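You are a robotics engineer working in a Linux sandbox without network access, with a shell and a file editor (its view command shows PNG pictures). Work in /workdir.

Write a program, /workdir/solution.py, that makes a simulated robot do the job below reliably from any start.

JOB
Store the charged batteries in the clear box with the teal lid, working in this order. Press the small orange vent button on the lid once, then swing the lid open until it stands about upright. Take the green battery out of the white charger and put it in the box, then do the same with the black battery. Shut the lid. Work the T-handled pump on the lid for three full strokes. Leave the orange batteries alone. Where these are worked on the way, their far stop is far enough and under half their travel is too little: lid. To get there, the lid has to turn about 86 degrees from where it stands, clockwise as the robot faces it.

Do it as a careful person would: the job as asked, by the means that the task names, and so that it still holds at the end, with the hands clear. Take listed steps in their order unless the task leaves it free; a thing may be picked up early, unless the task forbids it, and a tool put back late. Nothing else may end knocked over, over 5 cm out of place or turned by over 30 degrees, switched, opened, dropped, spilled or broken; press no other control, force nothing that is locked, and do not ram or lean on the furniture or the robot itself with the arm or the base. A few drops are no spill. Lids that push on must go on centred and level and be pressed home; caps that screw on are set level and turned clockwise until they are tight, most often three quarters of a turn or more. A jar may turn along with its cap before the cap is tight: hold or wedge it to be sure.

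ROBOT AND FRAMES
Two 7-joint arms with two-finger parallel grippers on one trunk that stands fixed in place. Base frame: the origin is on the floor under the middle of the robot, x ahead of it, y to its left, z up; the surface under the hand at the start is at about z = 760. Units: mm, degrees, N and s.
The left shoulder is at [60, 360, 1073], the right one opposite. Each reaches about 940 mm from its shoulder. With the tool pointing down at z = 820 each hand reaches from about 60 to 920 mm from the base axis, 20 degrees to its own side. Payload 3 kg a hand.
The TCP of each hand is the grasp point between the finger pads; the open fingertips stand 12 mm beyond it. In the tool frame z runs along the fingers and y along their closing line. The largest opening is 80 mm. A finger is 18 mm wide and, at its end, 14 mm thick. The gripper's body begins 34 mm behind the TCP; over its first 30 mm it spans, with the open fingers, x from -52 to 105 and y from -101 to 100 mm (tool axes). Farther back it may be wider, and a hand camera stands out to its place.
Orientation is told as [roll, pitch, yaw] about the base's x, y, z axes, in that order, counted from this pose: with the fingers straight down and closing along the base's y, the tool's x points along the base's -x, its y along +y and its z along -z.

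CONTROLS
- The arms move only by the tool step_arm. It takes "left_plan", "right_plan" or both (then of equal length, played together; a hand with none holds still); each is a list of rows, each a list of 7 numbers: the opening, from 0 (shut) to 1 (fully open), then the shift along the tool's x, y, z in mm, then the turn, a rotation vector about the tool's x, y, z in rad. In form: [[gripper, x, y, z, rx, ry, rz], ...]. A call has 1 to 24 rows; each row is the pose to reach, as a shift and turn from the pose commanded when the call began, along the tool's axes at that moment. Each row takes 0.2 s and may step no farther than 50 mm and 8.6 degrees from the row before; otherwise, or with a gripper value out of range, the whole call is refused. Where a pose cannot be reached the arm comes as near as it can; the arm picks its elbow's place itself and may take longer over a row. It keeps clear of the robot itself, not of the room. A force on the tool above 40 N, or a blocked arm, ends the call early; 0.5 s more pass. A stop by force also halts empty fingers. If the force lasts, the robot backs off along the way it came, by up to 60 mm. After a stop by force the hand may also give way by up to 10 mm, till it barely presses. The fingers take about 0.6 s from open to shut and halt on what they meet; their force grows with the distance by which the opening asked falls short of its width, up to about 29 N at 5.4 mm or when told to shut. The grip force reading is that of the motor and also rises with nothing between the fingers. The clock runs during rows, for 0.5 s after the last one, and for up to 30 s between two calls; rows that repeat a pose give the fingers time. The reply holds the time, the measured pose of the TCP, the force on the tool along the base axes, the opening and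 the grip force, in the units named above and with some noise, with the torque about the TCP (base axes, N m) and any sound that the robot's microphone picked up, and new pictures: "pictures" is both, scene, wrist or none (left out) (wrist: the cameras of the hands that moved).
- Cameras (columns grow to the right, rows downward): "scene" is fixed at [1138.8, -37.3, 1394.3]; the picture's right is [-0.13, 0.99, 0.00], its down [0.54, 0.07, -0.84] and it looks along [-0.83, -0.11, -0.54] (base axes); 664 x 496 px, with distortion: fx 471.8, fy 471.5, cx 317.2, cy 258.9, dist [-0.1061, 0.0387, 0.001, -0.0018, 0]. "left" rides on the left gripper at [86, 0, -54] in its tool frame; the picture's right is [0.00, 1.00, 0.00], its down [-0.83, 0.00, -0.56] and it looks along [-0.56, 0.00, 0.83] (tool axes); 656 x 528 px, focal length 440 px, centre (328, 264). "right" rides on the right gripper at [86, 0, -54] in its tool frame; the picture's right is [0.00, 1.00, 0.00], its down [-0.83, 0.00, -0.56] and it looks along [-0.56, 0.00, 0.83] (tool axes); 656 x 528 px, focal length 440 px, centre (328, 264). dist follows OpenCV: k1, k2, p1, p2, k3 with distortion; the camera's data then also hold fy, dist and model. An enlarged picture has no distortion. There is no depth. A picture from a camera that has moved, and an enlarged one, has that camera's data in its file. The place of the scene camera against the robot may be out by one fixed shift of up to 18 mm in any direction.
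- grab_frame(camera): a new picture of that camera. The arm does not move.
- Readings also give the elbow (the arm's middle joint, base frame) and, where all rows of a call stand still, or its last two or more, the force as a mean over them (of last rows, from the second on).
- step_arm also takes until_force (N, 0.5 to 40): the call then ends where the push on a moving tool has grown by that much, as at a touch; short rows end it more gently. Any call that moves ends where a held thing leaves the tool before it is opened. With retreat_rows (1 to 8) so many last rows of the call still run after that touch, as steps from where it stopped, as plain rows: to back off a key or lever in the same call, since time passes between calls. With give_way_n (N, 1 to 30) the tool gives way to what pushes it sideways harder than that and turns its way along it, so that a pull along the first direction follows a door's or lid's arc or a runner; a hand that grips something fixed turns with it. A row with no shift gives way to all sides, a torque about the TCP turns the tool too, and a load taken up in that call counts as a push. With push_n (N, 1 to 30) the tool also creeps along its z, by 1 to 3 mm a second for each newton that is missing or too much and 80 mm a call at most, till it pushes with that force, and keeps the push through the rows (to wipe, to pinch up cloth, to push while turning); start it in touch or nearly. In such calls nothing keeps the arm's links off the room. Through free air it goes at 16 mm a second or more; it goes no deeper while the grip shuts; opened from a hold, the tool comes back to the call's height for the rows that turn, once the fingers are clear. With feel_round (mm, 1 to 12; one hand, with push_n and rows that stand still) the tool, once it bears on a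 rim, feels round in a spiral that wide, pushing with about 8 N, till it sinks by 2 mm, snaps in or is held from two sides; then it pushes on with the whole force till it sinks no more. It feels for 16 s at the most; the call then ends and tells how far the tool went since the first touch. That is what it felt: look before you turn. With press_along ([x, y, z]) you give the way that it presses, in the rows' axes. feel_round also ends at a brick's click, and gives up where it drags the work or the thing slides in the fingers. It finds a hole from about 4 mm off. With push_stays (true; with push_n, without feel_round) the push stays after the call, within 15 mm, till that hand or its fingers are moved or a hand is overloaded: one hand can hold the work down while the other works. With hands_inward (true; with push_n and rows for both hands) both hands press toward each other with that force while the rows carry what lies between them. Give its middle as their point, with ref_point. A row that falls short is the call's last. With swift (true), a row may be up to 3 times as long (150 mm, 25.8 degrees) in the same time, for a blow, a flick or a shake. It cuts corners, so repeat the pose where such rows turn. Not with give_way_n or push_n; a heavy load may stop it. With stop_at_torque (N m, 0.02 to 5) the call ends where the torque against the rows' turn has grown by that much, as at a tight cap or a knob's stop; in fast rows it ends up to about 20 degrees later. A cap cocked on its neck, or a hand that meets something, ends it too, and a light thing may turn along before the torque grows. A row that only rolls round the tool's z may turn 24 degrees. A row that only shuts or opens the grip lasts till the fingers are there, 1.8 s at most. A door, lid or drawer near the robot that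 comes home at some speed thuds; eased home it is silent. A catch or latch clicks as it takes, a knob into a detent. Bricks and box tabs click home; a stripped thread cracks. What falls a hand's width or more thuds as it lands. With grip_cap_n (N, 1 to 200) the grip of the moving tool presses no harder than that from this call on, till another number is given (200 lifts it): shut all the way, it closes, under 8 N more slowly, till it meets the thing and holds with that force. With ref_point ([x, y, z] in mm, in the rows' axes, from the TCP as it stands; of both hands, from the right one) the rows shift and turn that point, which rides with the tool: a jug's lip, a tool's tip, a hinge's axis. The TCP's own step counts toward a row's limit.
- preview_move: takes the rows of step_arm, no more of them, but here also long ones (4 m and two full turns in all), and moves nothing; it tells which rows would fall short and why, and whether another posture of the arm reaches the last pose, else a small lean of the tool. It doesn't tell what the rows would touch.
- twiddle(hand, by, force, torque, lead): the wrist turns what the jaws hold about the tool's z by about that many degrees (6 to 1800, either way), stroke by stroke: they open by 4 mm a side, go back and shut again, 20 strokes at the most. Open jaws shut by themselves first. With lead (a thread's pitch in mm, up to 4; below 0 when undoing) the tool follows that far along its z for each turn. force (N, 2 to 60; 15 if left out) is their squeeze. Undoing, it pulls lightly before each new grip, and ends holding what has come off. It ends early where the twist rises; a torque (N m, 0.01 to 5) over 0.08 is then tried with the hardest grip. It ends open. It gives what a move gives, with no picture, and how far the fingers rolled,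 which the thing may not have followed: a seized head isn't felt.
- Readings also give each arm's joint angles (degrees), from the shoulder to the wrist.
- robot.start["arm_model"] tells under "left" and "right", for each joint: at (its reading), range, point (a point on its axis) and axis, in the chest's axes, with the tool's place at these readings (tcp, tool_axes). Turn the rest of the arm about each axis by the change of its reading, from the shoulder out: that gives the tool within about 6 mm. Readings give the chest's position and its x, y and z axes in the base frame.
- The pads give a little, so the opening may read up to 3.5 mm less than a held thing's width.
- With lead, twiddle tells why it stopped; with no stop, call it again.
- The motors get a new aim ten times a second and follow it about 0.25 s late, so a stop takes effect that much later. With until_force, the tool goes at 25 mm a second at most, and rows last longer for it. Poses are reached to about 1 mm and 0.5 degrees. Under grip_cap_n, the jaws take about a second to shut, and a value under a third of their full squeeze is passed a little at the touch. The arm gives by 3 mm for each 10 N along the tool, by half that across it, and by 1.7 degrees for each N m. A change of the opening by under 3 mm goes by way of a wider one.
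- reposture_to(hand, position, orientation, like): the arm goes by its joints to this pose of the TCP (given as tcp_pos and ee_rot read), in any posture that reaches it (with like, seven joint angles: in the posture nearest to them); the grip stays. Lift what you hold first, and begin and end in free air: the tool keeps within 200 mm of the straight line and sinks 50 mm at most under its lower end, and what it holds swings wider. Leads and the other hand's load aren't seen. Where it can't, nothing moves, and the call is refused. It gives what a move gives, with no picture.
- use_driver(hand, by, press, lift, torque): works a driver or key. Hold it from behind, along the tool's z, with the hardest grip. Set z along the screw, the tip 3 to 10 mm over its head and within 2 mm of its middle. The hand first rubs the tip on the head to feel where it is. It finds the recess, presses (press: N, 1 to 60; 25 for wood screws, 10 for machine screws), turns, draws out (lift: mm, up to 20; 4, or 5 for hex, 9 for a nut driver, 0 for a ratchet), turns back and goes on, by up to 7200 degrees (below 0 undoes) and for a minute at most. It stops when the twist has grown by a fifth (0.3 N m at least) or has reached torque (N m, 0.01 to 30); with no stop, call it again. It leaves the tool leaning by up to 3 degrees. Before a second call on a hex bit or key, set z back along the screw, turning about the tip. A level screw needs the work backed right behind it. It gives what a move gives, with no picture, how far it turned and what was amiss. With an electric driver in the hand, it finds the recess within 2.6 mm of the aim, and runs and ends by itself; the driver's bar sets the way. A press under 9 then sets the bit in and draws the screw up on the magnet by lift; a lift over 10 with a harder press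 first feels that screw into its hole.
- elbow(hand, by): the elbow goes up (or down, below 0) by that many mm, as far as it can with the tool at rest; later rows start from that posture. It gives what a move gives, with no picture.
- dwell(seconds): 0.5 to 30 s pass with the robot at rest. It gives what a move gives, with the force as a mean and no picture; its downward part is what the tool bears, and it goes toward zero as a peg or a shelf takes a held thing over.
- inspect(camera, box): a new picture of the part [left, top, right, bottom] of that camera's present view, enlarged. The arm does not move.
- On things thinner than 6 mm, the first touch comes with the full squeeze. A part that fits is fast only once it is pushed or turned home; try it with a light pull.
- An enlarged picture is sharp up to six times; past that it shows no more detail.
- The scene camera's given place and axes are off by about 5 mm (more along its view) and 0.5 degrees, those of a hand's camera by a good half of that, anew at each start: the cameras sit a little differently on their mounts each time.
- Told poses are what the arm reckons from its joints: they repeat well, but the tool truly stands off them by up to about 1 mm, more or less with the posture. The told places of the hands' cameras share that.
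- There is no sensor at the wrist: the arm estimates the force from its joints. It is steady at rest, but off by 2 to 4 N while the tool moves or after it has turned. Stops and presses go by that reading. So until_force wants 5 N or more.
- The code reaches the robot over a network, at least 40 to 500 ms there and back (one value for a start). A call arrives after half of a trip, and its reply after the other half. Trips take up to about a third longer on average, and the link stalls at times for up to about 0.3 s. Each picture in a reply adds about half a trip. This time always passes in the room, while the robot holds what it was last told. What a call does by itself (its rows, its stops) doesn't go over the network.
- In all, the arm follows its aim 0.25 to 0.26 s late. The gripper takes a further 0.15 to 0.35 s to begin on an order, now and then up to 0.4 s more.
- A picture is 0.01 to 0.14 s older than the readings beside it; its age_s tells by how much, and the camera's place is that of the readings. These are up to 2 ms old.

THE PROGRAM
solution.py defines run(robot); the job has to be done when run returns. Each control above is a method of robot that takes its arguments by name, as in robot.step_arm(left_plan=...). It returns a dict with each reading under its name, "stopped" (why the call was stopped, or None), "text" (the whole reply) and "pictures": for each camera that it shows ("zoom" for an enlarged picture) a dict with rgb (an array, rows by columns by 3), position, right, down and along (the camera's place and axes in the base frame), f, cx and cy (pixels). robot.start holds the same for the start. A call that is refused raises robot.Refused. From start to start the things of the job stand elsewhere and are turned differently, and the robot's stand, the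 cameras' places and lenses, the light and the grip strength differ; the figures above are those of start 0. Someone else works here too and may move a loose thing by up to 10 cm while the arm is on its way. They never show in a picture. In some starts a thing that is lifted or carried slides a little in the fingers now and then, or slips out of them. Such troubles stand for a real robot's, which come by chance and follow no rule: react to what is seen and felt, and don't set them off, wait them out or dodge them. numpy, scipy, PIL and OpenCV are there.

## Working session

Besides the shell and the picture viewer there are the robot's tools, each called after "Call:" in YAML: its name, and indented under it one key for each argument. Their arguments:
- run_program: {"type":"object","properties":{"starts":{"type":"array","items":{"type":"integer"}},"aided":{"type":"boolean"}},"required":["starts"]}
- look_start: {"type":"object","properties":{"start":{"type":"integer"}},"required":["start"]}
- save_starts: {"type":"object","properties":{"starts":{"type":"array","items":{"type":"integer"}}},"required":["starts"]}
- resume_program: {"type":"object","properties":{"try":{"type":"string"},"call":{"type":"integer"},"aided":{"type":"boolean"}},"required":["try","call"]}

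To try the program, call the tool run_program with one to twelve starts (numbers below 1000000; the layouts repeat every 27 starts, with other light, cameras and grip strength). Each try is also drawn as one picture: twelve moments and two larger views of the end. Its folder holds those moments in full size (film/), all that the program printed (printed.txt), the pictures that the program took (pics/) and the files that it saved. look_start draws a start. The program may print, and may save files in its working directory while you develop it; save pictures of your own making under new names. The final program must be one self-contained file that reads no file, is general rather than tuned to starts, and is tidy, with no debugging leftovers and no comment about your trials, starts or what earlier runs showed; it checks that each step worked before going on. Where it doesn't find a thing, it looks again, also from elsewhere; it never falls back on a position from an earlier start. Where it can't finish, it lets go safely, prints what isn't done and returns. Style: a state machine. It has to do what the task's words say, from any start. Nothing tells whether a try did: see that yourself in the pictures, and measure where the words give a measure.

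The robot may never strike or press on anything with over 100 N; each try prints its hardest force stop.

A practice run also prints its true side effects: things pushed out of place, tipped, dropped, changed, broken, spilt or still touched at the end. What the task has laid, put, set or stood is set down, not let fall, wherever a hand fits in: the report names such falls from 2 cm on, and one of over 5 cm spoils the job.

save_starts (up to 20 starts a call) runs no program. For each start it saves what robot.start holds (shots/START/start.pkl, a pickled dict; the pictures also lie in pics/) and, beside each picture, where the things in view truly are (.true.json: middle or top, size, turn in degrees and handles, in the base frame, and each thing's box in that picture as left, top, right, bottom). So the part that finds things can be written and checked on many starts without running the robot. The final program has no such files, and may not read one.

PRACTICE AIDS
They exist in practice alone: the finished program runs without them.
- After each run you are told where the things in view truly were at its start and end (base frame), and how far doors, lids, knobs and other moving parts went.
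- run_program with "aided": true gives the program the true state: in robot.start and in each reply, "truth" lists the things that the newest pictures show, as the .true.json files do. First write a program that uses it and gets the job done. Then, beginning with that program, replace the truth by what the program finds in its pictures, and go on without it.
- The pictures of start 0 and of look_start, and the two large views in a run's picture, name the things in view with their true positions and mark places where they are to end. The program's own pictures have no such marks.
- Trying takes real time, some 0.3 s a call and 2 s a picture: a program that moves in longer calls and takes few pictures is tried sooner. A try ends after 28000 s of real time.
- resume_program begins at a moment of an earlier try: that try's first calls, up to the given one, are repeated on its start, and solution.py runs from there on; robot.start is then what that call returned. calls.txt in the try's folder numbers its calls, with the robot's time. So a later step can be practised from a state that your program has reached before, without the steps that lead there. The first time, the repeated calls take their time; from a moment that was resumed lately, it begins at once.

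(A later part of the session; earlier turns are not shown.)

```bash
cd /workdir; ls; cat src/a_things.py
```

```text
dev
pics
runs
shots
solution.py
src
start0
"""Store the two charged batteries in the vacuum box.

A state machine (class Job) vents and opens the box, moves the green and then
the black battery into it, shuts the lid and pumps three strokes. Things are
found by fitting their shapes to the pictures, and are looked at again just
before they are touched. Every path is tried on a model of the arm first.

Lengths are in mm and angles in degrees. A pose is (x, y, z, facing, lean):
facing is the heading of the hand's camera side, and lean tips the fingers
toward that side, about their closing line.
"""
import enum
import itertools
from typing import NamedTuple

import cv2
import numpy as np
from scipy.spatial.transform import Rotation

DESK = 760.0
HOVER = DESK + 340            # at this height the hand turns freely over the open lid
WIDE = 80.0                   # the gripper's full opening
STROKES = 3

# The box, as (from the hinge toward the tab, along the hinge, height).
HINGE = np.array([0.0, 0.0, DESK + 94])
MIDDLE = np.array([83.0, 0.0, DESK + 4])
RIM = DESK + 88
INSIDE = 71.0                 # from the middle to a wall
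BUTTON = np.array([125.0, 45.0, DESK + 104])
TAB = np.array([176.0, 0.0, DESK + 93])
TAB_WIDTH = 50.0
HANDLE = np.array([73.0, 0.0, DESK + 172])
HANDLE_WIDTH = 16.0
PUMP_TRAVEL = 40.0
UPRIGHT = 88.0

# The charger and its batteries.
BAY_OFFSET = 22.0
BAY_TOP = DESK + 22
SEATED = DESK + 26            # height of a battery's axis in its bay
CELL_WIDTH = 13.5
CELL_LENGTH = 50.0

# The fingers, along the tool from the TCP.
FINGERTIP = 12.0
GROOVE = 3.0


class Setback(Exception):
    """A step did not work; it may be tried again after a new look."""


# --------------------------------------------------------------------------
# Shapes
# --------------------------------------------------------------------------

CORNERS = np.array(list(itertools.product((-1.0, 1.0), repeat=3)))
ROUNDING = np.array(list(itertools.product((0.0, 1.0), repeat=3))[1:])
ROUNDING /= np.linalg.norm(ROUNDING, axis=1, keepdims=True)


def turn(axis, angle):
    return Rotation.from_euler(axis, angle, degrees=True).as_matrix()


def wrap(angle):
    return (angle + 180.0) % 360.0 - 180.0


def apart(a, b):
    """Distance between two places, seen from above."""
    return float(np.hypot(a[0] - b[0], a[1] - b[1]))


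def block(low, high, radius):
    """Points whose hull is a block with rounded edges."""
    low, high = np.array(low, float), np.array(high, float)
    reach = (high - low) / 2 - radius + radius * ROUNDING
    return ((low + high) / 2 + CORNERS[:, None] * reach).reshape(-1, 3)


def rod(centre, axis, length, width):
    """Points whose hull is a cylinder along axis 0, 1 or 2."""
    angles = np.linspace(0, 2 * np.pi, 16, endpoint=False)
    points = [(end * length, width * np.cos(a), width * np.sin(a))
              for end in (-1, 1) for a in angles]
    return np.roll(points, axis, 1) / 2 + centre


# The slab has points along its length, so that a part of it can be drawn
# when the rest is behind the camera.
LID_PARTS = (
    np.vstack([block((9.6, -75, RIM), (end, 75, RIM + 12), 4.7) for end in (60, 110, 160.2)]),
    block((156, -24.6, RIM), (184.2, 24.6, RIM + 10), 2.2),
    rod(HANDLE, 1, 60, HANDLE_WIDTH))
HINGE_PART = block((-5, -24.5, RIM - 8), (5, 24.5, RIM + 11), 2)
BARREL_PART = rod((HANDLE[0], 0, RIM + 38), 2, 52, 32)
PAD_PART = np.array(
    [(side * (2.65 + 6.8 * np.cos(a)), WIDE / 2 + y, 5 + 6.8 * np.sin(a))
     for side in (-1, 1) for a in np.linspace(0, np.pi / 2, 5) for y in (0.3, 8.95)]
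    + [(x, WIDE / 2 + y, -5.8) for x in (-9.45, 9.45) for y in (0.3, 8.7)])


class Box(NamedTuple):
    """The middle of the hinge, the heading of the tab and the lid's angle."""
    x: float
    y: float
    heading: float
    angle: float

    def on_body(self, points):
        return np.asarray(points) @ turn("z", self.heading).T + (self.x, self.y, 0)

    def on_lid(self, points):
        return self.on_body((points - HINGE) @ turn("y", -self.angle).T + HINGE)

    @property
    def middle(self):
        return self.on_body(MIDDLE)

    def centred(self, place):
        x, y = np.asarray(place[:2]) - self.middle[:2] + (self.x, self.y)
        return self._replace(x=x, y=y)

    def holds(self, place):
        offset = (place - self.middle) @ turn("z", self.heading)
        return bool(np.abs(offset[:2]).max() < INSIDE + 2)

    def shape(self):
        """The teal solids, and those that may hide them."""
        teal = [self.on_lid(part) for part in LID_PARTS] + [self.on_body(HINGE_PART)]
        return teal, [self.on_lid(BARREL_PART)]


class Charger(NamedTuple):
    """The point between the bays, and the heading of their length."""
    x: float
    y: float
    heading: float

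    def on_body(self, points):
        return np.asarray(points) @ turn("z", self.heading).T + (self.x, self.y, 0)

    def shape(self):
        """The black bays, and the batteries that may hide them."""
        sides = (-BAY_OFFSET, BAY_OFFSET)
        bays = [block((-30, y - 11.1, DESK + 12), (30, y + 11.1, BAY_TOP), 1.6) for y in sides]
        cells = [rod((0, y, SEATED), 0, CELL_LENGTH + 2, CELL_WIDTH) for y in sides]
        return [self.on_body(bay) for bay in bays], [self.on_body(cell) for cell in cells]


class Cell(NamedTuple):
    """A battery: its middle, the heading of its length, and whether it is in a bay."""
    place: np.ndarray
    heading: float
    seated: bool
```

```bash
cd /workdir; cat src/b_vision.py
```

```text
# --------------------------------------------------------------------------
# Seeing
# --------------------------------------------------------------------------

class View:
    """A picture with its camera, and maps of the colours that matter."""

    def __init__(self, picture, place=None, axes=None):
        told_axes = [picture[key] for key in ("right", "down", "along")]
        self.place = np.array(picture["position"] if place is None else place, float)
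        self.axes = np.array(told_axes if axes is None else axes, float)
        self.focal = np.array([picture["f"], picture.get("fy") or picture["f"]], float)
        self.centre = np.array([picture["cx"], picture["cy"]]) - 0.5
        dist = picture.get("dist")
        self.dist = np.zeros(5) if dist is None else np.array(dist, float)

        rgb = cv2.GaussianBlur(np.asarray(picture["rgb"], np.float32), (0, 0), 0.7)
        red, green, blue = cv2.split(rgb)
        level = (red + green + blue) / 3 + 20
        self.teal = np.clip((np.minimum(green, blue) - red) / level / 0.3 + 0.2, 0, 1)
        self.green = (green - np.maximum(red, blue)) / level
        self.orange = (red - green) / level
        self.warm = (red - blue) / level
        self.light = red / np.float32(np.percentile(red[::4, ::4], 85) + 1)
        self.dark = np.clip((150 - np.maximum(np.maximum(red, green), blue)) / 110, 0, 1)
        self.clear = np.zeros_like(red)
        self.clear[4:-4, 4:-4] = 1

    def depth(self, points):
        return (points - self.place) @ self.axes[2]

    def project(self, points):
        local = (points - self.place) @ self.axes.T
        depth = np.maximum(local[..., 2], 1.0)
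        x, y = local[..., 0] / depth, local[..., 1] / depth
        if self.dist.any():
            k1, k2, p1, p2, k3 = self.dist
            r = np.minimum(x * x + y * y, 1.5)
            x, y = (x * k + 2 * p1 * x * y + p2 * (r + 2 * x * x),
                    y * k + 2 * p2 * x * y + p1 * (r + 2 * y * y))
        return np.stack([x, y], -1) * self.focal + self.centre

    def ground(self, pixels, height):
        """Where the rays through these pixels pass the given height."""
        flat = (np.reshape(pixels, (-1, 1, 2)) - self.centre) / self.focal
        flat = cv2.undistortPoints(flat, np.eye(3), self.dist)[:, 0]
        rays = flat @ self.axes[:2] + self.axes[2]
        return self.place + rays * (height - self.place[2]) / np.minimum(rays[:, 2:], -1e-3)

    def erase(self, image, solids):
        for solid in solids:
            pixels = np.round(self.project(solid)).astype(np.int32)
            cv2.fillConvexPoly(image, cv2.convexHull(pixels), 0)

    def at(self, image, points):
        return sample(image, self.project(points))


def sample(image, pixels):
    x, y = (np.atleast_2d(pixels[..., k]).astype(np.float32) for k in (0, 1))
    return cv2.remap(image, x, y, cv2.INTER_LINEAR).reshape(pixels.shape[:-1])


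def blobs(mask, least_area):
    found = cv2.findContours(mask.astype(np.uint8), cv2.RETR_EXTERNAL, cv2.CHAIN_APPROX_NONE)[0]
    return [blob for blob in found if cv2.contourArea(blob) >= least_area]


def within_reach(place):
    return 200 < place[0] < 1000 and abs(place[1]) < 600


def desk_grid(span, step):
    steps = np.arange(-span, span + 0.1, step)
    return np.array([(x, y, 0.0) for x in steps for y in steps])


class Outline:
    """Evenly spaced points on the outline that convex solids have in a view."""

    def __init__(self, view, solids, covers):
        points = np.vstack(solids + covers)
        pixels, depth = view.project(points), view.depth(points)
        owner = np.repeat(np.arange(len(solids + covers)), [len(s) for s in solids + covers])
        hulls = {}
        for n in np.unique(owner):
            mine = np.flatnonzero((owner == n) & (depth > 20))
            if len(mine) > 3:
                order = cv2.convexHull(pixels[mine].astype(np.float32), returnPoints=False)
                ring = mine[order[:, 0]]
                sides = pixels[np.roll(ring, -1)] - pixels[ring]
                length = np.linalg.norm(sides, axis=1) + 1e-9
                hulls[n] = ring, sides[:, ::-1] * (1, -1) / length[:, None], length
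        rows = [np.zeros((0, 5))]
        for n in sorted(set(hulls) & set(range(len(solids)))):
            ring, normal, length = hulls[n]
            way = np.r_[0, np.cumsum(length)]
            marks = np.arange(0, way[-1], max(3.0, way[-1] / 1500))
            side = np.searchsorted(way, marks, "right").clip(1, len(ring)) - 1
            a, b, share = ring[side], np.roll(ring, -1)[side], (marks - way[side]) / length[side]
            spots = pixels[a] + (pixels[b] - pixels[a]) * share[:, None]
            free = np.ones(len(marks), bool)
            for other, out, _ in (hull for m, hull in hulls.items() if m != n):
                free &= (spots @ out.T - (out * pixels[other]).sum(1)).max(1) > 2
            share = share * depth[a] / (share * depth[a] + (1 - share) * depth[b])
            rows.append(np.column_stack([a, b, share, normal[side]])[free])
        rows = np.vstack(rows)
        self.ends, self.share, self.normal = rows[:, :2].T.astype(int), rows[:, 2:3], rows[:, 3:]

    def on(self, solids):
        """The same points on solids that may have moved a little."""
        first, second = np.vstack(solids)[self.ends]
        return first + (second - first) * self.share


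def slide_outline(view, image, shape, shifts, slack):
    """The shift at which a shape stands out best in a colour map, and how well."""
    outline = Outline(view, *shape)
    some = slice(None, None, len(outline.normal) // 120 + 1)
    points, normal = outline.on(shape[0])[some], outline.normal[some]
    if len(points) < 10:
        return 0.0, np.zeros(3)
    across = normal * np.maximum(slack * view.focal[0] / view.depth(points), 1.5)[:, None]
    pixels = view.project(points + shifts[:, None])
    inner, outer = pixels - across, pixels + across
    seen = sample(view.clear, inner) * sample(view.clear, outer)
    contrast = (seen * (sample(image, inner) - sample(image, outer))).mean(1)
    best = np.argmax(contrast * (1 - 1e-3 * np.linalg.norm(shifts, axis=1)))
    return float(contrast[best]), shifts[best]


def fit_outline(view, image, shape, guess, spread, reaches):
    """Fit shape(values) to the edges of a colour map.

    Gives the values, the share of the visible outline that lies on an edge,
    and the share of the outline that is visible.
    """
    guess, stiffness = np.array(guess, float), np.array(spread, float) ** -2
    values = guess.copy()
    for reach in reaches:
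        solids, covers = shape(values)
        outline = Outline(view, solids, covers)
        if len(outline.normal) < 20:
            return guess, 0.0, 0.0
        pixels = view.project(outline.on(solids))
        steps = np.arange(-reach - 1, reach + 1.1, 0.5)
        lines = pixels[:, None] + steps[:, None] * outline.normal[:, None]
        seen = sample(view.clear, lines).min(1) > 0.9
        if seen.sum() < 20:
            return guess, 0.0, 0.0
        profile = sample(image, lines)
        drop = profile[:, :-4] - profile[:, 4:]
        near = np.abs(np.arange(drop.shape[1]) - drop.argmax(1)[:, None]) <= 3
        peak = near * np.clip(drop - drop.max(1, keepdims=True) / 2, 0, None) + 1e-9
        offset = peak @ steps[2:-2] / peak.sum(1)
        trust = seen * np.clip(drop.max(1) / 0.25 - 0.2, 0, 1)
        nudged = [view.project(outline.on(shape(values + nudge)[0]))
                  for nudge in 0.05 * np.eye(len(values))]
        slope = ((nudged - pixels) * outline.normal).sum(2).T / 0.05
        change = np.zeros(len(values))
        for scale in reach / np.array([1, 2, 3, 4]):
            weight = 0.1 * trust / (1 + ((offset - slope @ change) / scale) ** 2) ** 2
            change = np.linalg.solve(slope.T * weight @ slope + np.diag(stiffness),
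                                     slope.T @ (weight * offset) + stiffness * (guess - values))
        values += change
    matched = (np.abs(offset - slope @ change) < 2) & (trust > 0.4)
    return values, matched.sum() / seen.sum(), seen.mean()


class Mount(NamedTuple):
    """A hand camera's place and axes in the tool frame, and how sure they are."""
    place: np.ndarray
    axes: np.ndarray
    match: float


def calibrate(picture, tcp, tool):
    """Correct the told mount of a hand camera by where it sees the open finger pads."""
    told = [picture[key] for key in ("right", "down", "along")]
    view = View(picture, (picture["position"] - tcp) @ tool, np.array(told) @ tool)

    def twist(values):
        return Rotation.from_rotvec(view.axes[2] * values[3], degrees=True).as_matrix()

    def pads(values):
        return [PAD_PART * (1, side, 1) @ twist(values).T + values[:3] for side in (-1, 1)], []

    toward = -view.place / np.linalg.norm(view.place)
    shifts = np.vstack([desk_grid(8, 0.5) @ view.axes + toward * far for far in range(-6, 7, 3)])
    shift = slide_outline(view, view.dark, pads(np.zeros(4)), shifts, 0.65)[1]
    values, match, _ = fit_outline(view, view.dark, pads, [*shift, 0], (5, 5, 5, 0.5), (6, 4, 3))
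    if match < 0.6:
        return Mount(view.place, view.axes, 0.0)
    return Mount((view.place - values[:3]) @ twist(values), view.axes @ twist(values), match)


def fit_box(view, box, span, step):
    """Settle a guess of the box on its outline; also gives fit_outline's two shares."""
    shift = slide_outline(view, view.teal, box.shape(), desk_grid(span, step), 0.7 * step)[1]
    values, match, seen = fit_outline(
        view, view.teal, lambda values: Box(*values).shape(),
        box.centred(box.middle + shift), (6, 6, 4, 5 if box.angle > 3 else 1), (14, 8, 4, 3))
    return Box(*values), match, seen


def sees_button(view, box):
    spots = box.on_lid(BUTTON + desk_grid(4, 4))
    return bool(np.mean(view.at(view.orange, spots) > 0.4) > 0.7)


def track_box(view, box):
    """The box, if the view shows it about where it was."""
    found, match, _ = fit_box(view, box, 9, 3)
    return found if match > 0.6 and apart(found.middle, box.middle) < 14 else None


def search_box(view, angles, known=None):
    """Look for the box all over a view. Gives a score up to about 1, and the box."""
    headings = range(0, 360, 15) if known is None else known.heading + np.arange(-45, 46, 15)
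    guesses = []
    for blob, angle in itertools.product(blobs(view.teal * view.clear > 0.55, 400), angles):
        edge = view.ground(blob[::3], RIM + 10 + 80 * np.sin(np.radians(angle)))
        size = cv2.contourArea(edge[:, :2].astype(np.float32))
        if not within_reach(edge.mean(0)) or size < 2500:
            continue
        for heading in headings:
            box = Box(0, 0, heading, angle)
            box = box.centred(edge.mean(0) + box.middle - box.on_lid(LID_PARTS[0]).mean(0))
            contrast, shift = slide_outline(view, view.teal, box.shape(), desk_grid(70, 10), 7)
            guesses.append((contrast, box.centred(box.middle + shift)))
    results = [(0.0, None)]
    for _, guess in sorted(guesses, reverse=True)[:6]:
        box, match, seen = fit_box(view, guess, 8, 4)
        face = box.on_lid(desk_grid(50, 20) + (MIDDLE[0], 0, RIM + 6))
        filled = view.at(view.teal * view.clear, face).sum() / (view.at(view.clear, face).sum() + 1)
        doubt = 0.7 if box.angle < 20 and not sees_button(view, box) else 1.0
        results.append((match * min(1, seen / 0.7) * min(1, filled / 0.6) * doubt, box))
    return max(results, key=lambda result: result[0])


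def track_charger(view, charger):
    """The charger, if the view shows it about where it was."""
    dark = np.clip(1.1 - view.light / 0.8, 0, 1)
    shift = slide_outline(view, dark, charger.shape(), desk_grid(12, 1.5), 1.5)[1]
    values, match, seen = fit_outline(view, dark, lambda values: Charger(*values).shape(),
                                      np.add(charger, shift), (5, 5, 5), (5, 3, 2))
    return Charger(*values) if match > 0.6 and seen > 0.6 else None


def search_charger(view):
    """Look all over a view for two dark bays side by side on white."""
    grid = np.stack(np.meshgrid(np.arange(250, 1050, 2.5), np.arange(-600, 600, 2.5),
                                [BAY_TOP - 3], indexing="ij"), -1)[:, :, 0]
    white = np.clip(view.light / 0.8, 0, 1) * np.clip(1.4 - 2 * np.abs(view.warm), 0, 1)
    dark = np.clip(1.3 - view.light / 0.6, 0, 1)
    pixels = view.project(grid)
    white, dark = sample(white * view.clear, pixels), sample(dark * view.clear, pixels)
    window = desk_grid(60, 2.5).reshape(49, 49, 3)
    guesses = []
    for heading in range(-90, 90, 10):
        along, across, _ = np.moveaxis(window @ turn("z", heading), -1, 0)
        strips = ((dark, -BAY_OFFSET, 9), (dark, BAY_OFFSET, 9),
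                  (white, 0, 5), (white, -42, 4), (white, 42, 4))
        score = 1.0
        for image, middle, half in strips:
            kernel = np.float32((np.abs(along) < 28) & (np.abs(across - middle) < half))
            score = score * cv2.filter2D(image, -1, kernel / kernel.sum())
        x, y, _ = grid.reshape(-1, 3)[score.argmax()]
        guesses.append((score.max(), Charger(x, y, heading)))
    score, guess = max(guesses)
    return track_charger(view, guess) if score > 0.15 else None


def seated_cells(view, charger):
    """The batteries in the bays, by colour. The black one shows by its bright cap."""
    def shade(image, side, first, last):
        spots = [(x, side + y, SEATED) for x in np.linspace(first, last, 5) for y in (-3, 0, 3)]
        return np.median(view.at(image, charger.on_body(spots)))

    cells = {}
    for side in (-BAY_OFFSET, BAY_OFFSET):
        cell = Cell(charger.on_body((0, side, SEATED)), charger.heading, True)
        ends = shade(view.light, side, 17, 23), shade(view.light, side, -23, -17)
        if shade(view.green, side, -8, 8) > 0.12:
            cells["green"] = cell
        elif max(ends) > shade(view.light, side, -8, 8) + 0.17:
            cells["black"] = cell
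    return cells


def loose_cells(view, colour, charger):
    """All patches in a view with the colour and size of a lying battery's sleeve."""
    if colour == "green":
        mask = view.clear * (view.green > 0.12)
    else:
        mask = view.clear * (view.light < 0.42) * (view.teal < 0.6) * (view.warm < 0.35)
        view.erase(mask, charger.shape()[0] if charger else [])
    mask = cv2.morphologyEx(mask, cv2.MORPH_CLOSE, np.ones((3, 3)))
    mask = cv2.morphologyEx(mask, cv2.MORPH_OPEN, np.ones((4, 4)))
    cells = []
    for blob in blobs(mask, 100):
        edge = view.ground(blob, DESK + CELL_WIDTH / 2)[:, :2].astype(np.float32)
        (x, y), (length, width), heading = cv2.minAreaRect(edge)
        if length < width:
            length, width, heading = width, length, heading + 90
        if 27 < length < 64 and 8 < width < 24 and cv2.contourArea(edge) > 0.6 * length * width:
            cells.append(Cell(np.array([x, y, DESK + CELL_WIDTH / 2]), heading, False))
    return [cell for cell in cells if within_reach(cell.place)]
```

```bash
cd /workdir; cat dev/kin.py; echo ------; cat dev/ov.py; echo ------; cat dev/lib0.py; echo -----; cat dev/truth.py; echo ----; cat dev/tv.py; echo; echo ----; cat solution.py | tail -80
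```

```text
import sys; sys.path.insert(0,'/workdir/dev')
from lib0 import *
class Kin:
    def __init__(s,start,h):
        m=start['arm_model'][h]; o=np.array(start['chest position']); A=np.array(start['chest axes'])
        s.at=np.radians(m['at']); s.lo,s.hi=np.radians(m['range']).T
        s.pt=np.array(m['point'])@A+o; s.ax=np.array(m['axis'])@A; s.ax/=np.linalg.norm(s.ax,axis=1)[:,None]
        s.tcp=np.array(m['tcp'])@A+o; s.R=(np.array(m['tool_axes'])@A).T; s.side=1 if h=='left' else -1
        s.K=[np.cross(np.eye(3),a) for a in s.ax]
    def fk(s,q):
        R=np.eye(3); t=np.zeros(3); P=np.empty((7,3)); A=np.empty((7,3))
        for i,d in enumerate(q-s.at):
            P[i]=R@s.pt[i]+t; A[i]=R@s.ax[i]; K=s.K[i]
            R=R@(np.eye(3)+np.sin(d)*K+(1-np.cos(d))*K@K); t=P[i]-R@s.pt[i]
        return R@s.tcp+t,R@s.R,P,A
    def ik(s,q,p,Rt,W=np.ones(7)):
        q=q.copy()
        for it in range(30):
            c,R,P,A=s.fk(q); e=np.r_[(p-c)/1000,Rot.from_matrix(Rt@R.T).as_rotvec()*.3]
            if np.linalg.norm(e)<1e-4: break
            J=np.vstack([np.cross(A,c-P).T/1000,A.T*.3])*W
            q=np.clip(q+W*(J.T@np.linalg.solve(J@J.T+1e-4*np.eye(6),e)),s.lo,s.hi)
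        return q
if __name__=='__main__':
  for run in('002_start0','003_start0'):
    L=pickle.load(open(f'/workdir/runs/{run}/log.pkl','rb')); st=L[0][1]; k=Kin(st,'left'); prev=st
    for tag,r in L[1:]:
        if 'left_tcp_pos' not in r: continue
        q=np.radians(r['left_joint angles']); p,R,P,A=k.fk(q)
        q0=np.radians(prev['left_joint angles']); p0,Q,_,_=k.fk(q0); rv=Rot.from_matrix(Q.T@R).as_rotvec()
        for t in np.linspace(0,1,15): q0=k.ik(q0,p0+(p-p0)*t,Q@Rot.from_rotvec(rv*t).as_matrix())
        print(tag,(p-r['left_tcp_pos']).round(1),np.round(r['left_joint angles']),np.degrees(q0-q).round(1)); prev=r
------
from kin import *
import truth
def hand_spheres(side):
    S=[]
    for y in np.linspace(-82,82,9):
        S+=[(0,y,-55,20),(0,y*.95,-76,26)]
    S+=[(0,y,-96,30) for y in(-70,-35,0,35,70)]
    S+=[(-38,y,z,17) for y in(-8,8) for z in(-68,-88)]
    S+=[(88,0,-57,21),(65,0,-72,12),(45,0,-85,12)]
    S+=[(0,0,-130,47),(0,-side*-60,-122,30),(0,0,-175,48),(0,0,-207,50),(0,0,-245,46)]
    return np.array(S,float)
def spheres(k,q):
    p,R,P,A=k.fk(q); H=hand_spheres(k.side)
    W=P[4]; n=-k.side*A[5]; a=-k.side*A[4]
    F=np.array([(0,0,56),(0,40,52),(0,82,50),(-50,92,36),(-90,88,35),(-130,80,35),(-175,50,45),(-220,10,56),(-270,0,58),(-330,0,60)],float)
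    C=np.vstack([p+H[:,:3]@R.T,W+F[:,:1]*a+F[:,1:2]*n,(W+p-207*R[:,2])/2,P[3]+50*A[3],P[3]-50*A[3]])
    return C,np.r_[H[:,3],F[:,2],50,62,62]
if __name__=='__main__':
    ims=[]
    items=[]
    for s in(3,9,16,7): st,_=truth.load(s); items.append((st,st,st['pictures']['scene']))
    L=pickle.load(open('/workdir/runs/002_start0/log.pkl','rb'))
    r=[r for t,r in L if t=='front'][0]; items.append((L[0][1],r,r['pictures']['scene']))
    items.append((L[0][1],L[-2][1],L[-1][1]['pictures']['zoom']))
    for st,r,c in items:
        im=c['rgb'][:,:,::-1].copy()
        for h in('left','right'):
            C,rad=spheres(Kin(st,h),np.radians(r[h+'_joint angles'])); m=np.zeros(im.shape[:2],np.uint8)
            for x,rr in zip(C,rad):
                d=x-c['position']; d/=np.linalg.norm(d)
                if d@c['along']<.6: continue
                e1=np.cross(d,[0,0,1]); e1/=np.linalg.norm(e1); e2=np.cross(d,e1); t=np.linspace(0,6.28,20)[:,None]
                cv2.fillPoly(m,[project(c,x+rr*(np.cos(t)*e1+np.sin(t)*e2)).astype(np.int32)],1)
            cv2.drawContours(im,cv2.findContours(m,cv2.RETR_LIST,1)[0],-1,(0,0,255) if h=='left' else (255,0,0),1)
        ims.append(im)
    from mont import mont
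    mont(ims,'/tmp/a.jpg',3)
    F=[]
    for s in range(12):
        st,_=truth.load(s)
        for h in('left','right'):
            im=st['pictures'][h]['rgb'][:,:,::-1]; c=st['pictures'][h]
            F.append(np.hstack([im[360:528,50:210],im[360:528,450:610]]))
            if s<5: print(s,h,im.shape,c['f'],c['cx'],c['cy'],c.get('dist'),(c['position']-st[h+'_tcp_pos']).round(1),c['along'])
    mont(F,'/tmp/b.jpg',6)
------
import numpy as np, cv2, pickle
from scipy.spatial.transform import Rotation as Rot, Slerp
R0=np.diag([-1.,1.,-1.])
def rz(d): return Rot.from_euler('z',d,degrees=True).as_matrix()
def about(ax,d): return Rot.from_rotvec(np.radians(d)*np.asarray(ax,float)).as_matrix()
def down(yaw,pitch=0,roll=0):
    "pitch>0: fingers lean toward the camera side (camera looks more downward)"
    return rz(yaw)@R0@about([0,1,0],pitch)@about([1,0,0],roll)
class Bot:
    def __init__(s,robot):
        s.r=robot; s.last=robot.start; s.log=[]
        s.cmd={h:s.meas(h) for h in('left','right')}
        s.g={h:min(1,s.last[h+'_width']/80) for h in('left','right')}
        s.truth={}
        s.note(robot.start,'start')
    def meas(s,h):
        return np.array(s.last[h+'_tcp_pos']),Rot.from_euler('xyz',s.last[h+'_ee_rot'],degrees=True).as_matrix()@R0
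    def note(s,r,tag=''):
        if 'left_tcp_pos' in r or 'right_tcp_pos' in r: s.last={**s.last,**r}
        if r.get('pictures'): s.log.append((tag,r))
        for t in r.get('truth') or []:
            s.truth[t['name']]=t
    def save(s): pickle.dump(s.log,open('log.pkl','wb'))
    def show(s,h,tag=''):
        l=s.last; print(tag,h,'t',l['clock'],'cmd',s.cmd[h][0].round(1),'p',l[h+'_tcp_pos'],'r',l[h+'_ee_rot'],'F',l[h+'_ft_force'],'T',l[h+'_wrist_torque'],'w',l[h+'_width'],l[h+'_gripper_force'],'STOP '+str(l['stopped']) if l['stopped'] else '', [x for x in l['text'].split('\n') if not x.startswith(('left','right','clock','chest'))])
    def play(s,h,poses,g=None,tag='',**kw):
        if g is not None: s.g[h]=g
        for i in range(0,len(poses),24):
            p0,Q=s.cmd[h]; ch=poses[i:i+24]
            rows=[[float(s.g[h]),*map(float,Q.T@(p-p0)),*map(float,Rot.from_matrix(Q.T@R).as_rotvec())] for p,R in ch]
            k=dict(kw)
            if i+24<len(poses): k.pop('pictures',None)
            r=s.r.step_arm(**{h+'_plan':rows},**k); s.note(r,tag)
            s.cmd[h]=ch[-1]
            s.show(h,tag)
            if r['stopped']:
                s.cmd[h]=s.meas(h); break
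        return r
    def line(s,h,p,R=None,step=40,ang=7,frm=None):
        p0,Q=frm or s.cmd[h]; R=Q if R is None else R; p=np.asarray(p,float)
        rv=Rot.from_matrix(Q.T@R).as_rotvec()
        n=max(1,int(np.ceil(max(np.linalg.norm(p-p0)/step,np.degrees(np.linalg.norm(rv))/ang))))
        return [(p0+(p-p0)*k/n,Q@Rot.from_rotvec(rv*k/n).as_matrix()) for k in range(1,n+1)]
    def move(s,h,p,R=None,step=40,hold=1,**kw):
        L=s.line(h,p,R,step); return s.play(h,L+[L[-1]]*hold,**kw)
    def grab(s,c,tag=''):
        r=s.r.grab_frame(camera=c); s.note(r,tag); return r
    def zoom(s,c,box,tag=''):
        r=s.r.inspect(camera=c,box=[int(b) for b in box]); s.note(r,tag); return r
def project(c,P):
    d=np.atleast_2d(P)-c['position']; z=d@c['along']; x=d@c['right']/z; y=d@c['down']/z
    if c.get('dist') is not None:
        k1,k2,p1,p2,k3=c['dist']; r=x*x+y*y; k=1+k1*r+k2*r*r+k3*r**3
        x,y=x*k+2*p1*x*y+p2*(r+2*x*x),y*k+p1*(r+2*y*y)+2*p2*x*y
    return np.c_[c['cx']+c['f']*x,c['cy']+c.get('fy',c['f'])*y]
def tr(r,*names):
    for t in r.get('truth') or []:
        if any(n in t['name'] for n in names): print('    T',t['name'],{k:t[k] for k in('centre','top','now','yaw','tilt','pivot') if k in t})
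-----
import json,glob,pickle,sys
import numpy as np
def load(s):
    d={}
    for c in ('scene','left','right'):
        for t in json.load(open(f'/workdir/shots/{s}/pics/000_{c}.true.json'))['things']:
            k=(t['name'],tuple(t.get('centre',t.get('top'))))
            if k not in d: d[k]=t
    st=pickle.load(open(f'/workdir/shots/{s}/start.pkl','rb'))
    return st,list(d.values())
def starts(): return sorted(int(p.split('/')[-1]) for p in glob.glob('/workdir/shots/*'))
if __name__=='__main__':
  names={}
  for s in starts():
    st,T=load(s)
    for t in T: names.setdefault(t['name'],(s,t))
    g=lambda n:[t for t in T if t['name']==n]
    l=g('lid')[0]; h=np.array(l['handles'][0]); p=np.array(l['pivot']); u=(h-p)[:2]; L=np.linalg.norm(u); u/=L; v=np.array([-u[1],u[0]])
    loc=lambda q:(round(float((np.array(q)-p)[:2]@u),1),round(float((np.array(q)-p)[:2]@v),1))
    b=[t['centre'] for t in g('rechargeable battery') if t['centre'][2]>780]
    c=np.mean(b,0)
    cen=p[:2]+u*83
    print(s,'box',cen.round(),'dir',round(np.degrees(np.arctan2(u[1],u[0]))),'L',round(L,1),'vent',loc(g('vent key')[0]['centre']),'pump',loc(g('pump handle')[0]['centre']),'chg',c[:2],'rel',(cen-c[:2]).round(),np.round(st['left_tcp_pos']),np.round(st['right_tcp_pos']))
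  for n,(s,t) in names.items(): print(s,t)
----
import truth,time,pickle,sys
exec(open('/workdir/src/a_things.py').read()+open('/workdir/src/b_vision.py').read())
np.set_printoptions(suppress=True,precision=1)
for s in truth.starts():
    st,T=truth.load(s); l=[t for t in T if t['name']=='lid'][0]; u=np.subtract(l['handles'][0],l['pivot']); B=Box(*l['pivot'][:2],np.degrees(np.arctan2(u[1],u[0])),0)
    c=np.mean([t['centre'] for t in T if t['name']=='rechargeable battery' and t['centre'][2]>780],0)
    out=f'{s:2d}'
    for cam in('scene','left','right'):
        p=st['pictures'][cam]; t0=time.time()
        if cam=='scene': v=View(p)
        else:
            R=np.diag([-1.,1,-1]); tcp=np.array(st[cam+'_tcp_pos']); m=calibrate(p,tcp,R); v=View(p,tcp+R@m.place,m.axes@R.T); out+=f' cal{m.match:.2f}'
        sc,b=search_box(v,[0]); ch=search_charger(v)
        out+=f' B{sc:.2f}'+(f' {apart(b.middle,B.middle):.1f} {wrap(b.heading-B.heading):.1f}' if sc>.3 else '')
        if ch: out+=f' C{np.array(ch[:2])-c[:2]-[1.2,0]} {ch.heading:.1f} '+''.join(k[0] for k in seated_cells(v,ch))
        out+=' L%d%d'%(len(loose_cells(v,'green',ch)),len(loose_cells(v,'black',ch)))+' |'
    print(out,f'{time.time()-t0:.1f}s')

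----
    def save(s): pickle.dump(s.log,open('log.pkl','wb'))
    def show(s,h,tag=''):
        l=s.last; print(tag,h,'t',l['clock'],'cmd',s.cmd[h][0].round(1),'p',l[h+'_tcp_pos'],'r',l[h+'_ee_rot'],'F',l[h+'_ft_force'],'T',l[h+'_wrist_torque'],'w',l[h+'_width'],l[h+'_gripper_force'],'STOP '+str(l['stopped']) if l['stopped'] else '', [x for x in l['text'].split('\n') if not x.startswith(('left','right','clock','chest'))])
    def play(s,h,poses,g=None,tag='',**kw):
        if g is not None: s.g[h]=g
        for i in range(0,len(poses),24):
            p0,Q=s.cmd[h]; ch=poses[i:i+24]
            rows=[[float(s.g[h]),*map(float,Q.T@(p-p0)),*map(float,Rot.from_matrix(Q.T@R).as_rotvec())] for p,R in ch]
            k=dict(kw)
            if i+24<len(poses): k.pop('pictures',None)
            r=s.r.step_arm(**{h+'_plan':rows},**k); s.note(r,tag)
            s.cmd[h]=ch[-1]
            s.show(h,tag)
            if r['stopped']:
                s.cmd[h]=s.meas(h); break
        return r
    def line(s,h,p,R=None,step=40,ang=7,frm=None):
        p0,Q=frm or s.cmd[h]; R=Q if R is None else R; p=np.asarray(p,float)
        rv=Rot.from_matrix(Q.T@R).as_rotvec()
        n=max(1,int(np.ceil(max(np.linalg.norm(p-p0)/step,np.degrees(np.linalg.norm(rv))/ang))))
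        return [(p0+(p-p0)*k/n,Q@Rot.from_rotvec(rv*k/n).as_matrix()) for k in range(1,n+1)]
    def move(s,h,p,R=None,step=40,hold=1,**kw):
        L=s.line(h,p,R,step); return s.play(h,L+[L[-1]]*hold,**kw)
    def grab(s,c,tag=''):
        r=s.r.grab_frame(camera=c); s.note(r,tag); return r
    def zoom(s,c,box,tag=''):
        r=s.r.inspect(camera=c,box=[int(b) for b in box]); s.note(r,tag); return r
def project(c,P):
    d=np.atleast_2d(P)-c['position']; z=d@c['along']; x=d@c['right']/z; y=d@c['down']/z
    if c.get('dist') is not None:
        k1,k2,p1,p2,k3=c['dist']; r=x*x+y*y; k=1+k1*r+k2*r*r+k3*r**3
        x,y=x*k+2*p1*x*y+p2*(r+2*x*x),y*k+p1*(r+2*y*y)+2*p2*x*y
    return np.c_[c['cx']+c['f']*x,c['cy']+c.get('fy',c['f'])*y]
def tr(r,*names):
    for t in r.get('truth') or []:
        if any(n in t['name'] for n in names): print('    T',t['name'],{k:t[k] for k in('centre','top','now','yaw','tilt','pivot') if k in t})
def tb(r):
    for t in r.get('truth') or []:
        if t['name'] in('rechargeable battery','battery charger') and t['centre'][1]>-200: print('    T',t['name'][:9],t['centre'],t['yaw'],t['tilt'])
def run(robot):
    b=Bot(robot); h='left'
    piv=np.array([543,-150,854.]); d=104.3; u=rz(d)[:,0]; v=rz(d)[:,1]
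    P=lambda a,c,z: np.r_[(piv+a*u+c*v)[:2],z]
    sc=b.grab('scene')['pictures']['scene']
    def szoom(p,r,tag):
        x,y=project(sc,p)[0]; rr=b.zoom('scene',[max(0,x-r*1.33),max(0,y-r),min(664,x+r*1.33),min(496,y+r)],tag); tr(rr,'lid','box','pump'); tb(rr); return rr
    b.play(h,[b.cmd[h]]*3,g=0,grip_cap_n=200,tag='grip')
    b.move(h,b.cmd[h][0]+[0,0,15],step=1.5)
    b.move(h,[700,-40,1060],step=30)
    r=b.move(h,P(100,0,1060),down(d-180),step=20,pictures='wrist'); tr(r,'lid')
    piv[:]=b.truth['lid']['pivot']
    r=b.move(h,P(90,0,840),step=20,pictures='wrist',hold=3); tb(r)
    r=b.move(h,P(90,0,820),step=10,hold=3)
    r=b.move(h,P(90,0,800),step=2,until_force=10,hold=0,tag='rim')
    b.play(h,[b.cmd[h]]*3,tag='still')
    szoom(P(90,0,830),70,'rim')
    b.move(h,b.cmd[h][0]+[0,0,1.5])
    r=b.play(h,[b.cmd[h]]*4,g=.3,tag='drop',pictures='wrist'); tb(r)
    r=b.move(h,P(100,0,1070),down(d-180,10),g=.85,pictures='wrist'); tb(r)
    def arc(a):
        r=174; a_=np.radians(a)
        return P(r*np.cos(a_)+np.sin(a_),0,854+r*np.sin(a_)-np.cos(a_)),down(d-180,-30+40*a/90)
    b.move(h,arc(90)[0]+[0,0,40]); b.move(h,*arc(90),step=10)
    b.play(h,[b.cmd[h]]*2,g=0,grip_cap_n=10,tag='grip')
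    for a0,a1 in((90,45),(45,10),(10,3),(3,0)):
        r=b.play(h,[arc(a) for a in np.linspace(a0,a1,11)[1:]]+[arc(a1)]*2,tag='arc%d'%a1,pictures='wrist'); tr(r,'lid')
    r=b.play(h,[b.cmd[h]]*3,g=.85,tag='release',pictures='wrist'); tr(r,'lid')
    b.move(h,P(180,0,900)); 
    r=b.move(h,P(100,0,1000),down(d-180),pictures='wrist');  tr(r,'lid','pump'); tb(r)
    p=np.array(b.truth['pump handle']['centre'])
    assert p[2]>900
    b.move(h,p+[0,0,50],down(d-90),g=.5)
    b.move(h,p,step=10)
    b.play(h,[b.cmd[h]]*3,g=0,grip_cap_n=200,tag='grip')
    for dz in(5,15,30,39):
        r=b.move(h,p+[0,0,dz],step=3,hold=2,pictures='scene',tag='pump'); tr(r,'lid','pump')
    r=b.move(h,p+[0,0,0],step=3,hold=2,pictures='scene',tag='pump'); tr(r,'lid','pump')
    b.play(h,[b.cmd[h]]*3,g=.5)
    b.move(h,p+[0,0,100])
    b.save()
```

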